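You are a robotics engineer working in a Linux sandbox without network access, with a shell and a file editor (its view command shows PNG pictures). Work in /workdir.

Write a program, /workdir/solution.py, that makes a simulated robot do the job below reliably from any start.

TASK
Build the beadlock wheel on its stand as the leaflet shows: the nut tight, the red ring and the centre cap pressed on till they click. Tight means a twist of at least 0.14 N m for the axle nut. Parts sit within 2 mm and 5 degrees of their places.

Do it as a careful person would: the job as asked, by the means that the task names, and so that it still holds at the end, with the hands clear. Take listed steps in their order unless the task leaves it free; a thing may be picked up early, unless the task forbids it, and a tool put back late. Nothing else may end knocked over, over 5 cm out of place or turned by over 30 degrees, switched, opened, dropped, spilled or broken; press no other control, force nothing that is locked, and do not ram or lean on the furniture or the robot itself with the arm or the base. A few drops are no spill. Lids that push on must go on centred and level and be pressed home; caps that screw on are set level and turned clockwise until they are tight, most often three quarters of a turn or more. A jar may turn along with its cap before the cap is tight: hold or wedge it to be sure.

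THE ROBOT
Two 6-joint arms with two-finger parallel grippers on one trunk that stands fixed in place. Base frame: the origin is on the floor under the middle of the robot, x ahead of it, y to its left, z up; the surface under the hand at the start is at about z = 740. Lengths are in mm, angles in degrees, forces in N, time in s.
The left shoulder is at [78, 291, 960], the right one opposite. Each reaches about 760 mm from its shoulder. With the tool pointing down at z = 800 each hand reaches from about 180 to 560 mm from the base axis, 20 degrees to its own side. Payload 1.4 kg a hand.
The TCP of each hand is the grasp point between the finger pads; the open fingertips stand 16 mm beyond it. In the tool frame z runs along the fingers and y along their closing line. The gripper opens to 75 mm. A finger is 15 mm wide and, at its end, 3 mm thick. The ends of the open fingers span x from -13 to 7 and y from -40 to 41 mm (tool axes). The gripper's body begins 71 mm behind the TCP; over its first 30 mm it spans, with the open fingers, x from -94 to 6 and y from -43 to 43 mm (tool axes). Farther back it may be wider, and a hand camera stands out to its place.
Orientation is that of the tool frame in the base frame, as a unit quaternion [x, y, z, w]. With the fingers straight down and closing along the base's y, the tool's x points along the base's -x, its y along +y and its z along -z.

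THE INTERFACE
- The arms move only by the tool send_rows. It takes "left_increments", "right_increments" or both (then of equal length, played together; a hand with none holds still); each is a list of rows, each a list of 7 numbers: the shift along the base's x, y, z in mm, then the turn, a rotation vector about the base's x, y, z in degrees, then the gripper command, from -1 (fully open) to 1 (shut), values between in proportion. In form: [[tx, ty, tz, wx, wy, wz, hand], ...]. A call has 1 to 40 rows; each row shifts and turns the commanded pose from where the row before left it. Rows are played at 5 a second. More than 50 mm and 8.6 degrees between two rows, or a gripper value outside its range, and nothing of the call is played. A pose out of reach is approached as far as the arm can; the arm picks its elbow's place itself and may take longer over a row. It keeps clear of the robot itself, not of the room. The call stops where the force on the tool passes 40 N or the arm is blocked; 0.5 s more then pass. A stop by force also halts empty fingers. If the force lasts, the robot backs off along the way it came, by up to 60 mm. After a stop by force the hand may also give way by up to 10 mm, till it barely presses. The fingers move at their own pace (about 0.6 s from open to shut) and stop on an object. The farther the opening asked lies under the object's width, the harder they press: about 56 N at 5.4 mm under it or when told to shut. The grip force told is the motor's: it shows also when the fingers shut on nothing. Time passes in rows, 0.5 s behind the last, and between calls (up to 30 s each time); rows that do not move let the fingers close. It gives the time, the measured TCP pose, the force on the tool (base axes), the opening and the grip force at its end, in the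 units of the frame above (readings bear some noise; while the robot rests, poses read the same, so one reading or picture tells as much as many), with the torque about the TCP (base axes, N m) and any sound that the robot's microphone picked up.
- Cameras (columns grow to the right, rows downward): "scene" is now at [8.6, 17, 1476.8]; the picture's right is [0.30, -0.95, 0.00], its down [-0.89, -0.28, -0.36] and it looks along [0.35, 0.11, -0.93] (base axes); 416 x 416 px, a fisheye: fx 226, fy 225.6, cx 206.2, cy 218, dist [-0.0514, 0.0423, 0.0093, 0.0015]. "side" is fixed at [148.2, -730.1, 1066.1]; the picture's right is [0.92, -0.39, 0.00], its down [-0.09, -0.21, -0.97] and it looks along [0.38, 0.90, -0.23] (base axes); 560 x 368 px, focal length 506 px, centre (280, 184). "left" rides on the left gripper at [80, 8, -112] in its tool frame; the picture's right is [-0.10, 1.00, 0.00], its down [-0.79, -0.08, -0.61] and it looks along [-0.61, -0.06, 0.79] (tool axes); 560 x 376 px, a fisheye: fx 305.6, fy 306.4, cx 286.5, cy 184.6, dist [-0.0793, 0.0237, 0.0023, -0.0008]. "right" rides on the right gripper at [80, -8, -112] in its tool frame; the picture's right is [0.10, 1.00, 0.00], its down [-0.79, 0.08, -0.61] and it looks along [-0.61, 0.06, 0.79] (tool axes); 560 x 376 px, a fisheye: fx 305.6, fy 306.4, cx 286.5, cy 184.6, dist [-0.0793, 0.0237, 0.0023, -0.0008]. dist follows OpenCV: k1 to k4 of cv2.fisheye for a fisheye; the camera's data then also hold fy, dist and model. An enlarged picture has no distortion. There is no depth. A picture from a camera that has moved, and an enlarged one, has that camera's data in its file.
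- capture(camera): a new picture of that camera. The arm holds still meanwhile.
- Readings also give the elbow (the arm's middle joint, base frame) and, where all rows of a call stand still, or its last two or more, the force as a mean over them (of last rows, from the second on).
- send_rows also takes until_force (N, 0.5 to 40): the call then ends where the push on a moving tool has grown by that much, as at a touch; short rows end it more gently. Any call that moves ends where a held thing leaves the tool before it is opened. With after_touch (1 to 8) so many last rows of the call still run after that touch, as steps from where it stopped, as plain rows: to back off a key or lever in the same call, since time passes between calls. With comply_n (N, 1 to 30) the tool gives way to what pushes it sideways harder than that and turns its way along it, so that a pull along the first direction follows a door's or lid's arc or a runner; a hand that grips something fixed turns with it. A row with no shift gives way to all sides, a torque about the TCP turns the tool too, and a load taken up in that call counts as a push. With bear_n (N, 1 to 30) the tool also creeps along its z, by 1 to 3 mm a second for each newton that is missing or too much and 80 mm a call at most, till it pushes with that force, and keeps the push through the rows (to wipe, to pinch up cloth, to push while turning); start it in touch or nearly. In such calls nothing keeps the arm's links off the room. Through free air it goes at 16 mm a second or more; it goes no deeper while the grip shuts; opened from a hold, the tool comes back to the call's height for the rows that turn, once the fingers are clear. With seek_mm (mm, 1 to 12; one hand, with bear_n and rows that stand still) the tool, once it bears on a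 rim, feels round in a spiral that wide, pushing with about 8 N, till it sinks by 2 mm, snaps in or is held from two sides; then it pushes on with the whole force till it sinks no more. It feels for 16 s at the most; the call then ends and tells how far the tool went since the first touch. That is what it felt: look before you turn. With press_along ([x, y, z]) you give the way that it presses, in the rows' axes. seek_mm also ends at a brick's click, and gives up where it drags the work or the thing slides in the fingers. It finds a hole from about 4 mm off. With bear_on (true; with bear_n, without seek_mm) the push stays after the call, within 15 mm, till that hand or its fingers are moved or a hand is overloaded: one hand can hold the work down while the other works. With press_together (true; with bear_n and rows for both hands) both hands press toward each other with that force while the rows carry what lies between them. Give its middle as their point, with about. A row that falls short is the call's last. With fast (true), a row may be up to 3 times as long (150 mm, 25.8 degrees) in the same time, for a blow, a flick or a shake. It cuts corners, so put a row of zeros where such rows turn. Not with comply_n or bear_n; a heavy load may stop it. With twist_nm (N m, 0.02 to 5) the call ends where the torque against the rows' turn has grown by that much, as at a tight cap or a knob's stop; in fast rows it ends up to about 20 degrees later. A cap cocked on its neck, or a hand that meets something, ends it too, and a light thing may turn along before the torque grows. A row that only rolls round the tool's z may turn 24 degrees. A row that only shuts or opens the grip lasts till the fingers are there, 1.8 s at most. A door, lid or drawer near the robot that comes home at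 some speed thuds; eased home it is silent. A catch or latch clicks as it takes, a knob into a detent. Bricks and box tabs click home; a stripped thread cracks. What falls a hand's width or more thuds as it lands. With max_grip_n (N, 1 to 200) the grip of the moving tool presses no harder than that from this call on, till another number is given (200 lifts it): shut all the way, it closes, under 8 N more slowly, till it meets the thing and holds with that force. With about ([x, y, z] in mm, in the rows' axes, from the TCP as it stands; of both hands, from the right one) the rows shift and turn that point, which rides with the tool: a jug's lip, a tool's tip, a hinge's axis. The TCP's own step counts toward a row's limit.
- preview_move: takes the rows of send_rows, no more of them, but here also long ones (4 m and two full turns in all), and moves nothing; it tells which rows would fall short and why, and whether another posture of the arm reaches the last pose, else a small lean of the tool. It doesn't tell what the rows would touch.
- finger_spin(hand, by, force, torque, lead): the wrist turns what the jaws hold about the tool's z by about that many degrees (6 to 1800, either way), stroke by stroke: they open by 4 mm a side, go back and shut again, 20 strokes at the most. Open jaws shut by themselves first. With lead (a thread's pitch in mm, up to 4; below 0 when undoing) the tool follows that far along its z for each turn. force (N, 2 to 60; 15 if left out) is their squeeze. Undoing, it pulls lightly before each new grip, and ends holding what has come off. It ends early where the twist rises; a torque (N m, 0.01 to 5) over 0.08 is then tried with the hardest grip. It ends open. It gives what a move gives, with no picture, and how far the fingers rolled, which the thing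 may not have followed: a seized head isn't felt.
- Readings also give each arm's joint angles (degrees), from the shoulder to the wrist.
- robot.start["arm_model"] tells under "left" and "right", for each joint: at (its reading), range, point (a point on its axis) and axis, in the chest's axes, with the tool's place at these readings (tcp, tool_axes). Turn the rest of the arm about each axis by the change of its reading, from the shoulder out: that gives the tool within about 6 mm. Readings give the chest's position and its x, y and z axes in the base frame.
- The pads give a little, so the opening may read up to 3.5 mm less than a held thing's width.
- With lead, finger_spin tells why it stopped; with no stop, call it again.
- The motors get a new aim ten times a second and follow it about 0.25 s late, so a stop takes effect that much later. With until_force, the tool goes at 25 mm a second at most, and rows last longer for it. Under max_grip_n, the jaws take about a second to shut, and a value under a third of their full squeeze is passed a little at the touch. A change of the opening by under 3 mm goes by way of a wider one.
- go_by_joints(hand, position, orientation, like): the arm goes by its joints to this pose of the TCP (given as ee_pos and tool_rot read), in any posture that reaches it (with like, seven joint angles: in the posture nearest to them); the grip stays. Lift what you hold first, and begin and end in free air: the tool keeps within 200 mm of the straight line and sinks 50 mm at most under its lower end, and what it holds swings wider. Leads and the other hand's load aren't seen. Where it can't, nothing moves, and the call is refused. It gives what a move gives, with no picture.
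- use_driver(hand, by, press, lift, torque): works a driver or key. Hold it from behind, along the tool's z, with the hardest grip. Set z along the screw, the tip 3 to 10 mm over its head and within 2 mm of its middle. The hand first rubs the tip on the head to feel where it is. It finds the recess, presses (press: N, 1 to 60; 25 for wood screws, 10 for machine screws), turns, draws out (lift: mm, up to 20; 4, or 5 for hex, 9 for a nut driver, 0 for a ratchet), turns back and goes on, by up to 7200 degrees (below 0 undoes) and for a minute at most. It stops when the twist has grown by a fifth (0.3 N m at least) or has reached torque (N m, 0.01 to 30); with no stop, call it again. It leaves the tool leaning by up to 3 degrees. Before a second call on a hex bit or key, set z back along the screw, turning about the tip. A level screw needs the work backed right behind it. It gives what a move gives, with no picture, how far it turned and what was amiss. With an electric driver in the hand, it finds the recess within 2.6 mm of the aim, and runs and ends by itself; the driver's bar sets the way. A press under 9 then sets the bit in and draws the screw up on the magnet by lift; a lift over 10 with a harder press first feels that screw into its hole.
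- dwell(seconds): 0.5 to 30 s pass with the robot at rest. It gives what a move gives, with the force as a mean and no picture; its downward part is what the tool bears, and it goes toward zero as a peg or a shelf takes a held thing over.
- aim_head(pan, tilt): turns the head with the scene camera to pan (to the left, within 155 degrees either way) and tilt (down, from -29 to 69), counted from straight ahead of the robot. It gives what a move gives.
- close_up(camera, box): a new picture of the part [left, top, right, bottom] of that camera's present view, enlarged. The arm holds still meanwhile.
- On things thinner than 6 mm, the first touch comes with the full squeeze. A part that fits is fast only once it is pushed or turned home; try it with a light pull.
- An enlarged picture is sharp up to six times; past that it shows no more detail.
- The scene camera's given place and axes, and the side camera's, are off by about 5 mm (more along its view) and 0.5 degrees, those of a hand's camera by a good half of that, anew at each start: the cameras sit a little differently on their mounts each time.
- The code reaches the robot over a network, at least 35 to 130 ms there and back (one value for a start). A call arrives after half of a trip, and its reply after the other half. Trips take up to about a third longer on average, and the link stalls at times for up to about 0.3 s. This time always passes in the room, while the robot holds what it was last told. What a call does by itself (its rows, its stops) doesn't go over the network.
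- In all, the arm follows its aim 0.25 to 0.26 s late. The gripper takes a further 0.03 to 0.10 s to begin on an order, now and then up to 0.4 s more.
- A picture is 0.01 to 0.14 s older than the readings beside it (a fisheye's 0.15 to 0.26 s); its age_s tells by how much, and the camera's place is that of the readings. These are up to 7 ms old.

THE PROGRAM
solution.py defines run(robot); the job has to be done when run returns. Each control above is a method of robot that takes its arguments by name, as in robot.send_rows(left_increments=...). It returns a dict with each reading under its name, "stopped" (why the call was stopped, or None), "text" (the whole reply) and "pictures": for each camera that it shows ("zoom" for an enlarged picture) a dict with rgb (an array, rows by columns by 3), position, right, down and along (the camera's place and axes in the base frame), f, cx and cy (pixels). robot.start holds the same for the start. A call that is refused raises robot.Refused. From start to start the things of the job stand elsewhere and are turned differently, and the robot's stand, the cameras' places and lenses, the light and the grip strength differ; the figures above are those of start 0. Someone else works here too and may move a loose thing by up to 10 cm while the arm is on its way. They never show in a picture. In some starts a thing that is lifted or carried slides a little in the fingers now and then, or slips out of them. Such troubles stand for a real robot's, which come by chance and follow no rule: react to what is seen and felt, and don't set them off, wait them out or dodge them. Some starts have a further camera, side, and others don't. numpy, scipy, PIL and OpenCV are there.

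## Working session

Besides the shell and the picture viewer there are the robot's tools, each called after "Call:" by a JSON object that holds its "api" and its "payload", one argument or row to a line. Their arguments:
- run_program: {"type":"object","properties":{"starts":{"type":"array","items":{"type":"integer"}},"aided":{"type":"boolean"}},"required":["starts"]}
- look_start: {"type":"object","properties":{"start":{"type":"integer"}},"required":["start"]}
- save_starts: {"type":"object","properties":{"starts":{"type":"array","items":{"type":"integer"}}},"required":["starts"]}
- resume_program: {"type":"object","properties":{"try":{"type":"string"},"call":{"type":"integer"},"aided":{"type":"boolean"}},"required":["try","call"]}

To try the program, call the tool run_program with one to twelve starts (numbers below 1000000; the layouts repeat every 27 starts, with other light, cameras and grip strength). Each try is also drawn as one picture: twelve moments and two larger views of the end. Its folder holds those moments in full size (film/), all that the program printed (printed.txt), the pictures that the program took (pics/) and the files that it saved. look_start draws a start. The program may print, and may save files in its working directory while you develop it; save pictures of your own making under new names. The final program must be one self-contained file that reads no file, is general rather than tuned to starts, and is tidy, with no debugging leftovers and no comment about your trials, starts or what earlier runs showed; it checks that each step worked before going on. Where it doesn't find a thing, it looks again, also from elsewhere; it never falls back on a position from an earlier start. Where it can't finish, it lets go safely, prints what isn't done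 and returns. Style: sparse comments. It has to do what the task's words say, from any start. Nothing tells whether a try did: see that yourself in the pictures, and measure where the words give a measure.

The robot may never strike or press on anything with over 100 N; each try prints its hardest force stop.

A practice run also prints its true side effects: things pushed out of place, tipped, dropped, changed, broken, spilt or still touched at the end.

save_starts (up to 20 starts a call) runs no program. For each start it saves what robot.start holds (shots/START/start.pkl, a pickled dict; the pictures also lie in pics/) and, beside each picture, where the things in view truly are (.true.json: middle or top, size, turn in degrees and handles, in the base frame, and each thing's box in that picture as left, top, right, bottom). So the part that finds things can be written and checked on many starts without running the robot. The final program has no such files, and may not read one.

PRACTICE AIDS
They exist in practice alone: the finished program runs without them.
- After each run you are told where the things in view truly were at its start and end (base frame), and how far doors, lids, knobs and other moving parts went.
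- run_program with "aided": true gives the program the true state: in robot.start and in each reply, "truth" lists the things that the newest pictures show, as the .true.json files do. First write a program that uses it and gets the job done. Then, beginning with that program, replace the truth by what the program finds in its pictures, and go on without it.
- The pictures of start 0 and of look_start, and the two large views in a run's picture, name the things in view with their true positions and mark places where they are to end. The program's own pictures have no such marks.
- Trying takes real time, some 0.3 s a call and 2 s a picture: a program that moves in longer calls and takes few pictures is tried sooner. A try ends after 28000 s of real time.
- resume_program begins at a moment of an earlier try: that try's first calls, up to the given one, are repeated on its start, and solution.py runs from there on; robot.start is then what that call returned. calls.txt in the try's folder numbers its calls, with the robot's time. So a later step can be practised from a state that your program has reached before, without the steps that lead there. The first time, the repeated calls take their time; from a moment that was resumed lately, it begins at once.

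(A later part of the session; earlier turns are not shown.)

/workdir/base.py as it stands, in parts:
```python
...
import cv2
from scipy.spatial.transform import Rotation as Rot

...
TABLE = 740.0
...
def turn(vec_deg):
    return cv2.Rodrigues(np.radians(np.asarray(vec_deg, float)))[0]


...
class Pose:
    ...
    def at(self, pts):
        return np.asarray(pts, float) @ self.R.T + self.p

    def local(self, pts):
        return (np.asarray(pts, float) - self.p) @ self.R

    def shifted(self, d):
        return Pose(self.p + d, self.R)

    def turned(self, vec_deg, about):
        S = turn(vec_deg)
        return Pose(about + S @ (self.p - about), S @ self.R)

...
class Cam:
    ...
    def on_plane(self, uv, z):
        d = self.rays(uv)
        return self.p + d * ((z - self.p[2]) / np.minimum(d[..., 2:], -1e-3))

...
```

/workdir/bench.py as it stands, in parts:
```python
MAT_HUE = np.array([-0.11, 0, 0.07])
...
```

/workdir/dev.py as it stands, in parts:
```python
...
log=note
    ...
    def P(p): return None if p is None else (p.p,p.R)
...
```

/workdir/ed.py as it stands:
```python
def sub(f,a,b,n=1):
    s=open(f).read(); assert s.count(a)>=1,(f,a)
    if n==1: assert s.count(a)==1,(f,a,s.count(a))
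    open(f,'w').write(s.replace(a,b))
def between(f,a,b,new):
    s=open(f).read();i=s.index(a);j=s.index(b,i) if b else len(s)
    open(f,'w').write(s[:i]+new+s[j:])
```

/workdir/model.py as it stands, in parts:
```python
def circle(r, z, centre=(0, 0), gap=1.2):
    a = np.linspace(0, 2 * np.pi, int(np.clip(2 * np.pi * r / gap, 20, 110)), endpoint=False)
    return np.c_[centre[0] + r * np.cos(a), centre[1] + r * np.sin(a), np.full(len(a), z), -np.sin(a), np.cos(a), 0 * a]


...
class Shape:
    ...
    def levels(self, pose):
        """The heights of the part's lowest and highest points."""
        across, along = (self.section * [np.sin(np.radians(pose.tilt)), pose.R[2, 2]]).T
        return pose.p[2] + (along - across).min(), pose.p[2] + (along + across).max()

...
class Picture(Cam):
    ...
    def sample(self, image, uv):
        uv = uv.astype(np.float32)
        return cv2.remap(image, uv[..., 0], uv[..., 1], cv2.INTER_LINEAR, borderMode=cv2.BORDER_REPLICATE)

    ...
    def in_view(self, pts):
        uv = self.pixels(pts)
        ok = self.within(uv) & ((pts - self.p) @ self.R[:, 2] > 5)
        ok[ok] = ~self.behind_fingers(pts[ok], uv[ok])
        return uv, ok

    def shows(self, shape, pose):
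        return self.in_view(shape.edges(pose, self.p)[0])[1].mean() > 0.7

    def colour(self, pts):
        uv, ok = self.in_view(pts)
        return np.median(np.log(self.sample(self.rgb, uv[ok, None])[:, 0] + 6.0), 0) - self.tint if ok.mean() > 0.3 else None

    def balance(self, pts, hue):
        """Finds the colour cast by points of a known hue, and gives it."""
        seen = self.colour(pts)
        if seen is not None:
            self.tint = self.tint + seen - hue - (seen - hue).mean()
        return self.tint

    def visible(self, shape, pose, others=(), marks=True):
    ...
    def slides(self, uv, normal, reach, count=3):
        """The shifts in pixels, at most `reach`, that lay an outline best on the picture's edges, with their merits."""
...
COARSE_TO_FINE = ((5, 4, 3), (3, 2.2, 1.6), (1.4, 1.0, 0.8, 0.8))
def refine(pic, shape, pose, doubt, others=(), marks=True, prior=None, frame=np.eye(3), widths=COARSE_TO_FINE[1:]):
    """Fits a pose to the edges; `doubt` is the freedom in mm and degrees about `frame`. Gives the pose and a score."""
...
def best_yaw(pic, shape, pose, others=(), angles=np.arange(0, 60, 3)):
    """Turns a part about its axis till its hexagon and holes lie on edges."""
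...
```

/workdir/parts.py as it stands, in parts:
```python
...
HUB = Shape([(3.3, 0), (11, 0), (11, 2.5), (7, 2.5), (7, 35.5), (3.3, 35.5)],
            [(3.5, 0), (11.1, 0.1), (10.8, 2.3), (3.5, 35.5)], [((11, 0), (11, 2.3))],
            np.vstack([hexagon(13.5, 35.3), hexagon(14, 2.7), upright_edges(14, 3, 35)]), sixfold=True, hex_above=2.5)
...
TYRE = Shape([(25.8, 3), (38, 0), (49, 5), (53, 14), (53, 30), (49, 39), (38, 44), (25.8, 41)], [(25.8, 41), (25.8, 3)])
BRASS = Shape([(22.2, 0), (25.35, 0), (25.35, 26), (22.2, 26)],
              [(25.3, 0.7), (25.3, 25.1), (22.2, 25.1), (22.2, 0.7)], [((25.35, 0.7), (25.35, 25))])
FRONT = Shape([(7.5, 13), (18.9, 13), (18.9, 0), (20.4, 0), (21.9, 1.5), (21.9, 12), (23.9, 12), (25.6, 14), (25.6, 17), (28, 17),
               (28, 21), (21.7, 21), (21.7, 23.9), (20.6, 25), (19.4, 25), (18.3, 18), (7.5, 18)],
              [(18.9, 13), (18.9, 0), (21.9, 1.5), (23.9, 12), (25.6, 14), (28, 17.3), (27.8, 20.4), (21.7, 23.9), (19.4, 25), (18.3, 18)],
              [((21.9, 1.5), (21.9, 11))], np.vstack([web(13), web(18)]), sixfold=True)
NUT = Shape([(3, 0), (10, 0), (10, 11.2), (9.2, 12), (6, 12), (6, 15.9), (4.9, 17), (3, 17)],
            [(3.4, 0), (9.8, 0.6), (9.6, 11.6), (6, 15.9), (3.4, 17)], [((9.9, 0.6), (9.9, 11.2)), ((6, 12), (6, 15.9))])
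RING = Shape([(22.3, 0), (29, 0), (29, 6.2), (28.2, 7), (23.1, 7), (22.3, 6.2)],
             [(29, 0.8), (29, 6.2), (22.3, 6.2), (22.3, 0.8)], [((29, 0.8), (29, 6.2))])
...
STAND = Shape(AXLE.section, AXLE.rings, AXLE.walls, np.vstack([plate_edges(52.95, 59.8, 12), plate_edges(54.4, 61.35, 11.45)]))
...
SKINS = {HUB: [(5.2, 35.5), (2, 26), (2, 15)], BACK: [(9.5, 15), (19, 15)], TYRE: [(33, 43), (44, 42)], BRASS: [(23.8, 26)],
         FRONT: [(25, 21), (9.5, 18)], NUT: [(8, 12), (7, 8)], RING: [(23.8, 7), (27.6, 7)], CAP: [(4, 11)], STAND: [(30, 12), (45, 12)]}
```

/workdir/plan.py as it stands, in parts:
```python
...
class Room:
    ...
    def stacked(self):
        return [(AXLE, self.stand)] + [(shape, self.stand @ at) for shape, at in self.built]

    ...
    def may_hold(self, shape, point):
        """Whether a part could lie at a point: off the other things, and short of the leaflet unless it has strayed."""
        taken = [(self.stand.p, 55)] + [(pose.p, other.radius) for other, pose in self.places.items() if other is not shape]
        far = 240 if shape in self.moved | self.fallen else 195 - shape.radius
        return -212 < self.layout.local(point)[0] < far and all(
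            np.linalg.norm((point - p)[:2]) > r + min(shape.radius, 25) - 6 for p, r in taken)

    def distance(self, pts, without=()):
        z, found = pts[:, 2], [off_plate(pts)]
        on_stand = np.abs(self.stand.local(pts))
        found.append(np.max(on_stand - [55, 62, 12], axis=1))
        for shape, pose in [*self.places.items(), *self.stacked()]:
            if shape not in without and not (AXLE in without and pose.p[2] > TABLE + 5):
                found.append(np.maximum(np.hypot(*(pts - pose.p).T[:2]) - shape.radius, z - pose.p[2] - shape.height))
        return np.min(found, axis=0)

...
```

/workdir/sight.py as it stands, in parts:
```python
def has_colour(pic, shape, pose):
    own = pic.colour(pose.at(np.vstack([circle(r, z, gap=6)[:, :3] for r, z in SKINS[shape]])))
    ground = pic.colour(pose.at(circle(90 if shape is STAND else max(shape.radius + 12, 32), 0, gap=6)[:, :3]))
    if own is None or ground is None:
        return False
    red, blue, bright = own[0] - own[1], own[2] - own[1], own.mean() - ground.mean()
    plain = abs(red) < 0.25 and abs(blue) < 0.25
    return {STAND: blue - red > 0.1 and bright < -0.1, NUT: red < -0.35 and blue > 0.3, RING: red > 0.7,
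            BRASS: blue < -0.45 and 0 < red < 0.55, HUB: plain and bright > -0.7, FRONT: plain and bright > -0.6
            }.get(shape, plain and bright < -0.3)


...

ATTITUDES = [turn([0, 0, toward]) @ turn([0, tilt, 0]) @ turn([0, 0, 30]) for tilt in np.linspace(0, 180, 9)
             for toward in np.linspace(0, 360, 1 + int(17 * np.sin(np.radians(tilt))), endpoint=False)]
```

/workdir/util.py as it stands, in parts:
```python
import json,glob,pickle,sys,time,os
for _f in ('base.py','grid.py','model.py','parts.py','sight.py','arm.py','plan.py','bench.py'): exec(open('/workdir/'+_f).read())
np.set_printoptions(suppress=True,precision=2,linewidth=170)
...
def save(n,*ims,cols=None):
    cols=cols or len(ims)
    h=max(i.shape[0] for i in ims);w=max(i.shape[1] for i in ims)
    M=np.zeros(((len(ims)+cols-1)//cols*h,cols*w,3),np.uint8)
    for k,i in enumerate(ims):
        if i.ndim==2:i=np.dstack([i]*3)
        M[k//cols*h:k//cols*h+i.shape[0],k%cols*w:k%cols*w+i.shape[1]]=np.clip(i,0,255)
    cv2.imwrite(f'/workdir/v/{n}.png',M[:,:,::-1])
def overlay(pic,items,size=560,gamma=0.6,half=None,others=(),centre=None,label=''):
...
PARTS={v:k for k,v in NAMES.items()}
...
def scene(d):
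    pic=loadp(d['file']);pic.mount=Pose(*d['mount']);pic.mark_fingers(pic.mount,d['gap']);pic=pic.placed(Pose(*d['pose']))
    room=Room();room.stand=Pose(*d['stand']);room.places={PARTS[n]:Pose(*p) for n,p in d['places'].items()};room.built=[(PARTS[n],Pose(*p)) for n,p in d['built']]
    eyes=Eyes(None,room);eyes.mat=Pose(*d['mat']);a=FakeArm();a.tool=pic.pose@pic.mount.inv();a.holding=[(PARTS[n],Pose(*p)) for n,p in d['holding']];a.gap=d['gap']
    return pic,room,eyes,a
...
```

View /workdir/v/a.png

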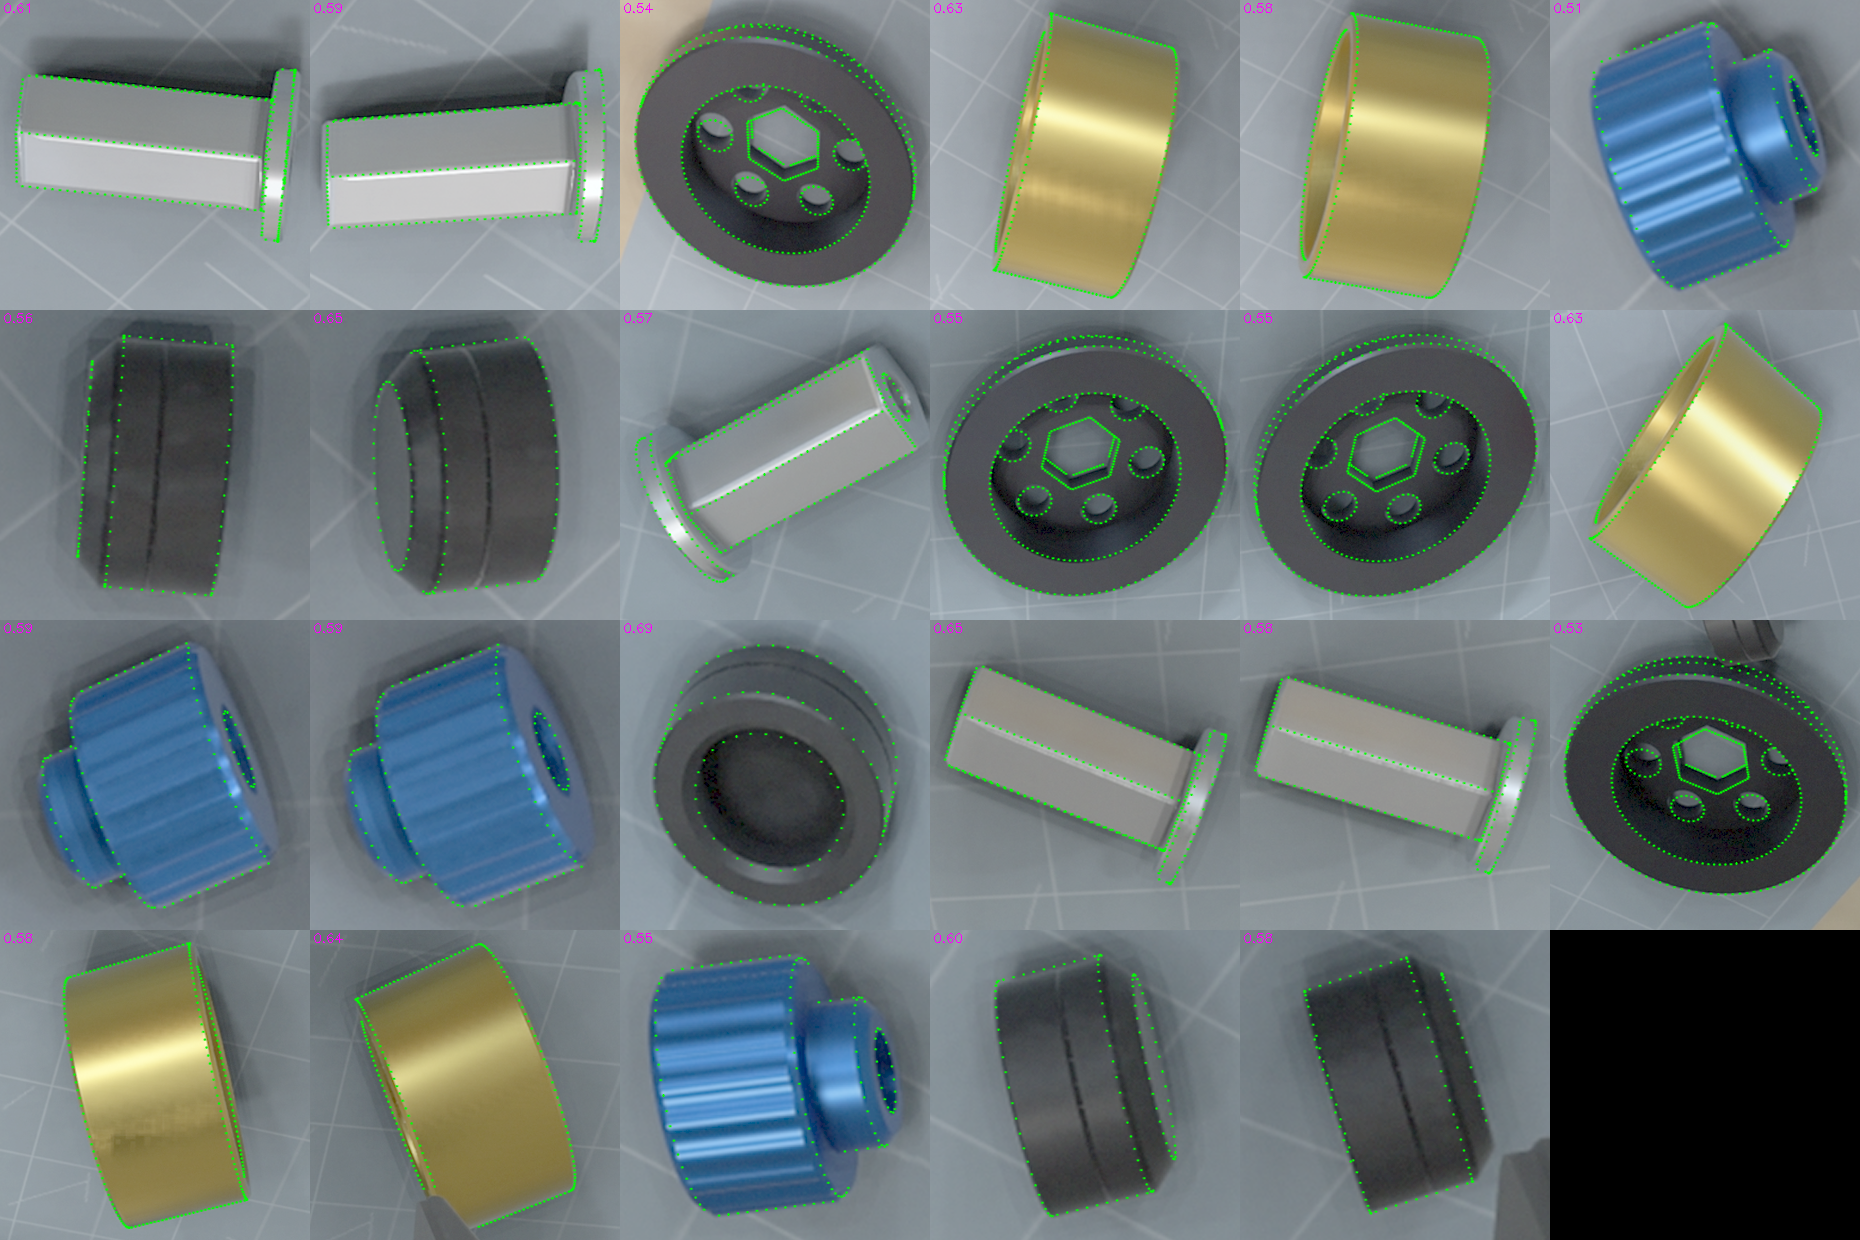

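```bash
cd /workdir && python3 - <<'E'
from ed import *
sub('sight.py','''    ground = pic.colour(pose.at(circle(90 if shape is STAND else max(shape.radius + 12, 32), 0, gap=6)[:, :3]))
''','''    ground = pic.colour(pose.p + circle(90 if shape is STAND else max(shape.radius + 12, 32), 0, gap=6)[:, :3])
''')
sub('sight.py','''    own = pic.colour(pose.at(np.vstack([circle(r, z, gap=6)[:, :3] for r, z in SKINS[shape]])))
''','''    own = pic.colour(pose.at(np.vstack([circle(r, z, gap=6)[:, :3] for r, z in SKINS[shape]])) - pose.R[:, 2] * (pose.tilt > 5))
''')
between('sight.py','ATTITUDES = ',None,'''ATTITUDES = [turn([0, 0, toward]) @ turn([0, tilt, 0]) @ turn([0, 0, 30]) for tilt in np.linspace(0, 180, 11)
             for toward in np.linspace(0, 360, 1 + int(21 * np.sin(np.radians(tilt))), endpoint=False)]
HUES = {NUT: (-1, 0, 1), RING: (1, -1, 0), BRASS: (0.5, 0.5, -1), HUB: (1, 0, -0.3), FRONT: (1, 0, 0)}


def blobs(pic, shape, distance):
    """Pixels round which the picture has more of a part's colour than farther out, clearest first."""
    k = 5 * distance / (shape.radius * pic.f[0])
    small = cv2.resize(pic.rgb, None, fx=k, fy=k, interpolation=cv2.INTER_AREA)
    like = np.log(small + 6.0) @ HUES.get(shape, [-1 / 3] * 3)
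    like = np.clip(like - median_filter(like, 27, mode="reflect"), 0, 0.6)
    like = cv2.GaussianBlur(like * (cv2.resize(pic.hand[2], small.shape[1::-1]) == 0), (0, 0), 3.6)
    v, u = np.nonzero((like == cv2.dilate(like, np.ones((9, 9), np.uint8))) & (like > 0.04))
    return (np.c_[u, v][np.argsort(-like[v, u])] + 0.5) / k


def has_studs(pic, pose):
    """Whether the face of the red ring that the camera sees is the studded one."""
    uv, ok = pic.in_view(pose.at(circle(25.7, RING.height * (pose.local(pic.p)[2] > 0))[:, :3]))
    red, green, _ = np.log(pic.sample(pic.rgb, uv[:, None])[ok, 0] + 6.0).T
    return np.subtract(*np.percentile(green - red, [88, 40])) > 0.3


def at_rest(pic, shape, pose):
    """Levels a pose that is nearly level, and slides it along the line of sight to the table if it is nearly on it."""
    middle, hinge = shape.middle(pose), turn([0, 0, pose.toward])[:, 1]
    if has_studs(pic, pose) != (pose.local(pic.p)[2] > 0) if shape is RING else shape in (BRASS, TYRE) and pose.tilt > 90:
        pose = pose.turned(-180 * hinge, middle)
    off = (pose.tilt + 90) % 180 - 90
    pose = pose.turned(turn([0, 0, pose.toward]) @ [0, -off * (abs(off) < 5), 0], middle)
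    over, ray = shape.levels(pose)[0] - TABLE, middle - pic.p
    return pose.shifted(-ray * over / ray[2] * (over < 7))


def find_tumbled(pic, shape, middles, others):
    """The best match for a part in any attitude near one of some points: pose and score."""
    peaks, best = [], (None, 0.0)
    for middle, attitude in itertools.product(middles, ATTITUDES):
        pose = Pose(middle - attitude[:, 2] * shape.height / 2, attitude)
        px = pic.f[0] / ((middle - pic.p) @ pic.R[:, 2])
        _, uv, normal = pic.visible(shape, pose, marks=shape is HUB)
        if len(uv) > 40:
            peaks += [(merit, pose.shifted(pic.R @ np.r_[shift / px, 0])) for shift, merit in pic.slides(uv, normal, shape.radius * px, 1)]
    peaks = [pose for _, pose in sorted(peaks, key=lambda peak: -peak[0])[:150] if pic.shows(shape, pose) and has_colour(pic, shape, pose)]
    for pose in peaks[:14]:
        pose = refine(pic, shape, pose, [9, 9, 9, 12, 12, 12], others, shape is HUB, widths=COARSE_TO_FINE)[0]
        if shape.sixfold:
            pose = best_yaw(pic, shape, pose, others)
        pose, score = refine(pic, shape, pose, [9, 9, 9, 6, 6, 6], others, widths=COARSE_TO_FINE)
        if shape.levels(pose)[0] > TABLE - 12 and pic.shows(shape, pose) and has_colour(pic, shape, pose):
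            best = max(best, (pose, score), key=lambda fit: fit[1])
    return best
''')
sub('base.py','from scipy.spatial','from scipy.ndimage import median_filter\nfrom scipy.spatial')
sub('plan.py','''    def distance(self, pts''','''    def perches(self, shape, pic, uv):
        """Where the middle of a fallen part that shows at a pixel may be: over the table, or on the stand."""
        low, *high = (pic.on_plane(uv, TABLE + shape.radius / 2 + shape.height / 4 + z) for z in (0, 20, 40, 60))
        high = [point for point in [low, *high] if np.linalg.norm((point - self.stand.p)[:2]) < 80]
        return high + [low] * int(self.may_hold(shape, low) and not any(point is low for point in high))

    def distance(self, pts''')
E
cat > t_tum2.py <<'E'
from util import *
cases=pickle.load(open('tum.pkl','rb'));ims=[]
def prep(d):
    pic,room,eyes,a=scene(d);room.layout=eyes.mat
    pic.balance(room.stand.at([(x,y,0) for x in range(-150,100,10) for y in range(-200,200,10)])[pic.in_view(room.stand.at([(x,y,0) for x in range(-150,100,10) for y in range(-200,200,10)]))[1]],MAT_HUE)
    return pic,room
def wide(pic,room,sh):
    room.fallen.add(sh);room.places.pop(sh,None)
    dist=np.linalg.norm(pic.on_plane(np.array(pic.rgb.shape[1::-1])/2,TABLE)-pic.p)
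    M=[m for m in (room.perches(sh,pic,uv) for uv in blobs(pic,sh,dist)) if m][:3]
    return find_tumbled(pic,sh,sum(M,[]),[*room.places.items(),*room.stacked()]),[len(m) for m in M]
if __name__=='__main__':
  for c in cases[int(sys.argv[1])::2]:
    sh=PARTS[c['name']];t=time.time();m=np.array(c['truth']['centre'])
    pic,room=prep(c['wide']);(P,s),M=wide(pic,room,sh)
    print(c['run'][-3:],c['name'],c['truth']['tilt'],M,round(s,2),P and (round(P.tilt),(sh.middle(P)-m).round(),),end=' | ')
    pic,room=prep(c['close']);P,s=find_tumbled(pic,sh,[sh.middle(P) if P else m],room.stacked())
    if P: Q=at_rest(pic,sh,P);print(round(s,2),round(P.tilt),round(sh.levels(P)[0]-TABLE),'->',round(Q.tilt),round(Q.toward),(sh.middle(Q)-m).round(),end='')
    print('  %.0fs'%(time.time()-t),'BAD'*bool(not P or abs(Q.tilt-c['truth']['tilt'])>8),flush=True)
E
(OMP_NUM_THREADS=1 python3 t_tum2.py 0 > o0.txt 2>&1 & OMP_NUM_THREADS=1 python3 t_tum2.py 1 > o1.txt 2>&1; wait); cat o0.txt o1.txt | sed 's/array//g' | sort -k2,2 -k1,1
```

```text
219 back rim half 180 [1, 1, 1] 0.62 (179, ([ 6., -2., -4.])) | 0.55 180 -1 -> 180 31 [ 4. -3. -0.]  4s 
219 back rim half 180 [1, 1] 0.6 (180, ([ 5., -2., -2.])) | 0.54 180 -2 -> 180 18 [ 3. -3. -0.]  4s 
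219 back rim half 180 [1, 2] 0.63 (180, ([ 4., -3., -2.])) | 0.54 180 -2 -> 180 59 [ 3. -3. -0.]  4s 
223 back rim half 180 [1, 1] 0.14 (92, ([-23., 148.,  12.])) |   2s BAD
223 back rim half 180 [2, 4] 0.37 (90, ([-81., -91.,  29.])) |   3s BAD
223 back rim half 180 [2] 0.39 (88, ([-73., -96.,  14.])) |   2s BAD
230 back rim half 180 [1, 1] 0.58 (179, ([-6.,  4., -2.])) | 0.55 180 -1 -> 180 -72 [-7.  5. -0.]  4s 
230 back rim half 180 [1, 3, 1] 0.63 (180, ([-6.,  4., -2.])) | 0.55 179 0 -> 180 -63 [-7.  5. -0.]  5s 
230 back rim half 180 [3] 0.29 (140, ([ 57., -18.,  14.])) | 0.16 154 -1 -> 154 144 [ 59. -33.   8.]  2s BAD
219 brass ring 90 [1, 1, 1] 0.68 (90, ([ 3., -3.,  2.])) | 0.64 91 1 -> 89 -72 [ 4. -3. -0.]  2s 
219 brass ring 90 [1, 1, 1] 0.69 (91, ([ 3., -4.,  2.])) | 0.63 91 2 -> 89 -72 [ 4. -3. -0.]  2s 
219 brass ring 90 [1, 1, 1] 0.7 (91, ([ 3., -4., -0.])) | 0.58 91 2 -> 89 -72 [ 4. -3. -0.]  2s 
223 brass ring 90 [1, 1, 1] 0.66 (89, ([-2.,  4.,  3.])) | 0.62 91 4 -> 89 -105 [ 0.  4. -0.]  2s 
223 brass ring 90 [1, 1, 1] 0.66 (91, ([-2.,  5.,  2.])) | 0.61 91 2 -> 89 76 [-0.  4. -0.]  2s 
223 brass ring 90 [1, 1, 1] 0.75 (90, ([-1.,  4.,  1.])) | 0.75 90 1 -> 90 -104 [ 0.  4. -1.]  2s 
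230 brass ring 90 [1, 1, 1] 0.65 (91, ([-7.,  5.,  1.])) | 0.62 91 1 -> 89 -100 [-6.  5. -0.]  2s 
230 brass ring 90 [1, 1, 1] 0.65 (92, ([-6.,  5., -2.])) | 0.71 90 1 -> 90 -100 [-6.  5. -1.]  2s 
230 brass ring 90 [1, 1, 1] 0.66 (92, ([-7.,  4.,  0.])) | 0.6 89 2 -> 89 -100 [-6.  5. -0.]  2s 
219 cap 90 [1, 1, 1] 0.54 (90, ([ 4., -3., -0.])) | 0.68 90 -1 -> 90 -134 [ 4. -3. -0.]  1s 
219 cap 90 [1, 1, 1] 0.62 (89, ([ 6., -4., -5.])) | 0.65 90 -1 -> 90 -133 [ 4. -3. -0.]  1s 
219 cap 90 [1, 1, 4] 0.56 (91, ([ 7., -5., -7.])) | 0.61 93 -2 -> 93 -132 [ 4. -3. -0.]  2s 
223 cap 90 [1, 1, 1] 0.69 (92, ([ 6.,  1., -6.])) | 0.59 90 1 -> 90 91 [ 2.  3. -0.]  1s 
223 cap 90 [1, 1, 1] 0.7 (89, ([ 4.,  1., -4.])) | 0.65 90 0 -> 90 91 [ 1.  2. -0.]  1s 
223 cap 90 [1, 1, 4] 0.73 (89, ([ 5.,  2., -5.])) | 0.65 91 -4 -> 91 90 [ 2.  2. -0.]  2s 
230 cap 180 [1, 1, 1] 0.83 (176, ([-6.,  4., -4.])) | 0.69 179 -2 -> 180 -13 [-8.  5.  0.]  1s 
230 cap 180 [1, 1, 1] 0.86 (177, ([-5.,  5., -4.])) | 0.66 179 -3 -> 180 -1 [-8.  5.  0.]  2s 
230 cap 180 [1, 1, 1] 0.88 (177, ([-4.,  5., -5.])) | 0.68 180 -3 -> 180 -41 [-8.  5.  0.]  1s 
219 front rim half 0 [1, 1, 1] 0.59 (150, ([ 275., -115.,   -1.])) |   3s BAD
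219 front rim half 0 [3, 1, 1] 0.13 (72, ([  27., -150.,    9.])) |   3s BAD
219 front rim half 0 [3, 1, 1] 0.21 (43, ([100., -78.,  41.])) |   3s BAD
223 front rim half 0 [1, 1, 4] 0.66 (1, ([-0.,  5., -3.])) | 0.73 0 -1 -> 0 61 [-1.  4. -0.]  7s 
223 front rim half 0 [2, 1, 1] 0.13 (49, ([165.,  42.,  56.])) |   3s BAD
223 front rim half 0 [3, 1, 1] 0.15 (29, ([131.,  51.,  30.])) |   4s BAD
230 front rim half 0 [1, 1, 1] 0.1 (65, ([103., 142.,  19.])) |   2s BAD
230 front rim half 0 [1, 1, 1] 0.1 (80, ([-113.,   28.,   23.])) |   2s BAD
230 front rim half 0 [1, 4, 1] 0.33 (107, ([124.,  53.,  45.])) |   4s BAD
219 hub 97 [1, 1, 1] 0.23 (104, ([-105.,  -94.,    4.])) |   2s BAD
219 hub 97 [4, 1, 1] 0.36 (92, ([165.,  38.,  11.])) |   3s BAD
219 hub 97 [4, 2, 4] 0.25 (95, ([167., -27.,  -2.])) |   3s BAD
223 hub 97 [1, 1, 1] 0.3 (62, ([ 6., 73., 18.])) |   2s BAD
223 hub 97 [3, 1, 1] 0.73 (100, ([-4.,  3.,  3.])) | 0.66 97 2 -> 97 -70 [-3.  4.  0.]  4s 
223 hub 97 [4, 1, 1] 0.66 (97, ([-3.,  3., -2.])) | 0.58 99 -2 -> 99 -69 [-4.  3.  1.]  4s 
230 hub 97 [1, 1, 1] 0.34 (98, ([211., -81.,  -9.])) |   2s BAD
230 hub 97 [4, 1, 1] 0.0 None | 0.54 98 -7 -> 98 94 [-7.  6.  0.]  2s 
230 hub 97 [4, 3, 1] 0.74 (98, ([-8.,  6.,  1.])) | 0.58 95 0 -> 95 95 [-8.  6.  0.]  4s 
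219 nut 90 [1, 1, 1] 0.58 (130, ([12., -3., -4.])) | 0.59 131 -1 -> 131 47 [ 6. -2. -1.]  1s BAD
219 nut 90 [1, 1, 2] 0.63 (142, ([ 7., -3., -1.])) | 0.51 93 -1 -> 93 156 [ 4. -3.  0.]  2s 
219 nut 90 [1, 3, 3] 0.56 (140, ([12., -3., -7.])) | 0.56 136 -4 -> 136 -3 [ 9. -4. -0.]  2s BAD
223 nut 90 [1, 1, 1] 0.68 (141, ([ 3., -4., -4.])) | 0.67 141 -9 -> 141 -24 [ 4.  0. -0.]  2s BAD
223 nut 90 [1, 1, 2] 0.58 (141, ([ 4., -2., -6.])) | 0.55 142 -3 -> 142 24 [ 1. -1. -0.]  2s BAD
223 nut 90 [1, 2, 2] 0.58 (88, ([ 1.,  2., -0.])) | 0.47 132 -5 -> 132 38 [ 1.  1. -1.]  2s BAD
230 nut 90 [1, 1, 2] 0.55 (93, ([-5.,  8., -5.])) | 0.59 92 3 -> 92 -19 [-7.  5.  0.]  2s 
230 nut 90 [1, 4, 1] 0.52 (92, ([-6.,  6., -5.])) | 0.55 93 -1 -> 93 -19 [-7.  5.  0.]  2s 
230 nut 90 [1, 4, 4] 0.51 (142, ([-7.,  1.,  4.])) | 0.59 91 3 -> 91 -19 [-7.  5.  0.]  3s 
219 red ring 180 [1, 1, 1] 0.7 (171, ([ 6., -5., -1.])) | 0.9 0 -1 -> 0 22 [ 4. -3.  0.]  2s BAD
219 red ring 180 [1, 1] 0.76 (168, ([ 6., -5., -1.])) | 0.89 0 -1 -> 180 32 [ 4. -3.  1.]  2s 
219 red ring 180 [1, 1] 0.81 (1, ([ 5., -4., -2.])) | 0.87 0 -2 -> 180 -54 [ 4. -3.  0.]  2s 
223 red ring 180 [1, 1, 1] 0.78 (2, ([-2.,  5., -3.])) | 0.84 0 -2 -> 180 -152 [-3.  4.  0.]  2s 
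223 red ring 180 [1, 1, 1] 0.84 (2, ([-1.,  6., -5.])) | 0.81 180 -2 -> 180 60 [-3.  4.  0.]  2s 
223 red ring 180 [1, 1, 1] 0.86 (1, ([-2.,  4., -2.])) | 0.85 0 -2 -> 180 131 [-3.  4.  0.]  2s 
230 red ring 90 [1, 1, 1] 0.79 (90, ([-6.,  7., -2.])) | 0.52 94 -11 -> 94 -174 [-9.  5.  0.]  2s 
230 red ring 90 [1, 1, 1] 0.81 (90, ([-6.,  7., -2.])) | 0.57 86 -11 -> 94 -174 [-9.  5.  0.]  2s 
230 red ring 90 [1, 1] 0.83 (90, ([-6.,  7., -2.])) | 0.6 86 -10 -> 94 -174 [-10.   5.   0.]  2s 
```

```bash
cd /workdir && cat > t_tum3.py <<'E'
from t_tum2 import *
ims=[]
def like(pic,shape,w,distance):
    k = 5 * distance / (shape.radius * pic.f[0])
    small = cv2.resize(pic.rgb, None, fx=k, fy=k, interpolation=cv2.INTER_AREA)
    like = np.log(small + 6.0) @ w
    like = np.clip(like - median_filter(like, 27, mode="reflect"), 0, 0.6)
    return cv2.resize(like*400,(310,310))
for c in cases[1::3]:
    sh=PARTS[c['name']];m=np.array(c['truth']['centre'])
    if sh in(HUB,FRONT):
        pic,room=prep(c['wide']);dist=np.linalg.norm(m-pic.p)
        ims+=[cv2.resize((255*(pic.rgb/255.)**.6),(310,310),interpolation=cv2.INTER_AREA),like(pic,sh,(0,0,1),dist)]
for c in cases[1::3]:
    sh=PARTS[c['name']];m=np.array(c['truth']['centre'])
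    if sh in(NUT,RING):
        pic,room=prep(c['close']);P,s=find_tumbled(pic,sh,[m],room.stacked());ims.append(overlay(pic,[(sh,P)],size=310,label='%.2f %d'%(s,P.tilt)))
        if sh is RING:
            uv, ok = pic.in_view(P.at(circle(25.7, RING.height * (P.local(pic.p)[2] > 0))[:, :3]))
            red, green, _ = np.log(pic.sample(pic.rgb, uv[:, None])[ok, 0] + 6.0).T
            print((green-red).round(1))
save('a',*ims,cols=6)
E
python3 t_tum3.py
```

```text
[-1.9 -1.9 -1.9 -1.9 -1.9 -1.9 -1.9 -1.9 -1.9 -1.9 -1.9 -1.9 -1.9 -1.9 -1.9 -1.8 -1.9 -1.8 -1.8 -1.9 -1.8 -1.9 -1.9 -1.8 -1.8 -1.8 -1.8 -1.8 -1.8 -1.8 -1.7 -1.7 -1.7
 -1.6 -1.6 -1.5 -1.5 -1.5 -1.4 -1.4 -1.4 -1.4 -1.4 -1.3 -1.3 -1.4 -1.4 -1.4 -1.4 -1.4 -1.5 -1.5 -1.5 -1.6 -1.7 -1.7 -1.8 -1.8 -1.8 -1.8 -1.8 -1.8 -1.9 -1.9 -1.8 -1.8
 -1.8 -1.8 -1.9 -1.8 -1.8 -1.9 -1.9 -1.9 -1.9 -1.9 -1.9 -1.9 -2.  -1.9 -1.9 -1.9 -1.9 -1.9 -1.9 -1.9 -1.9 -1.8 -1.9 -1.9 -1.9 -1.9 -1.9 -1.9 -1.9 -1.9 -1.9 -1.9 -1.9
 -2.  -1.9 -1.9 -1.9 -1.9 -1.9 -1.9 -1.9 -1.9 -1.9 -1.9]
[-1.3 -1.3 -1.1 -0.3 -1.3 -1.4 -1.4 -1.3 -1.2 -0.1 -0.6 -1.4 -1.4 -1.5 -1.5 -0.2 -0.2 -1.4 -1.6 -1.6 -1.6 -1.1 -0.1 -0.1 -1.1 -1.7 -1.6 -1.6 -1.3 -0.1 -0.1 -1.3 -1.6
 -1.6 -1.5 -1.5 -1.6 -1.6 -1.4 -0.9 -0.2  0.1  0.1  0.1  0.1  0.1  0.1  0.1  0.1  0.1  0.1  0.1  0.1  0.1  0.1  0.2  0.1  0.1  0.1  0.1  0.1  0.1  0.1  0.1  0.1  0.1
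  0.1  0.1  0.1  0.1  0.1  0.1  0.1  0.1  0.1 -0.3 -1.3 -1.5 -1.6 -1.5 -1.4 -1.4 -1.5 -1.4 -1.4 -1.  -0.  -0.1 -1.3 -1.3 -1.3 -1.4 -1.  -0.   0.  -1.2 -1.4 -1.4 -1.5
 -1.  -0.1 -0.2 -1.4 -1.4 -1.4 -1.4 -0.5 -0.2 -1.5 -1.5]
[-2.  -2.  -2.  -2.  -2.  -2.  -1.9 -1.9 -1.9 -1.9 -2.  -1.9 -1.9 -1.9 -1.9 -2.  -1.9 -1.9 -1.9 -1.9 -1.9 -2.  -1.9 -1.9 -2.  -1.9 -2.  -2.  -2.  -1.9 -1.9 -1.9 -2.
 -2.  -1.9 -1.9 -1.9 -1.9 -1.9 -1.8 -1.9 -1.9 -1.8 -2.  -1.8 -1.9 -1.9 -1.9 -1.9 -1.9 -1.8 -1.9 -1.9 -1.9 -1.9 -1.8 -1.8 -1.9 -1.9 -1.9 -1.8 -1.8 -1.9 -1.8 -1.8 -1.8
 -1.8 -1.8 -1.9 -1.8 -1.9 -1.9 -1.9 -1.9 -1.9 -1.9 -1.9 -1.9 -1.9 -1.9 -1.9 -1.9 -1.9 -1.9 -1.9 -1.9 -1.9 -2.  -1.9 -1.9 -1.9 -1.9 -1.9 -2.  -1.9 -1.9 -2.  -1.8 -2.
 -1.9 -2.  -1.9 -1.9 -2.  -1.9 -2.  -2.  -2.  -1.9 -1.9]
```

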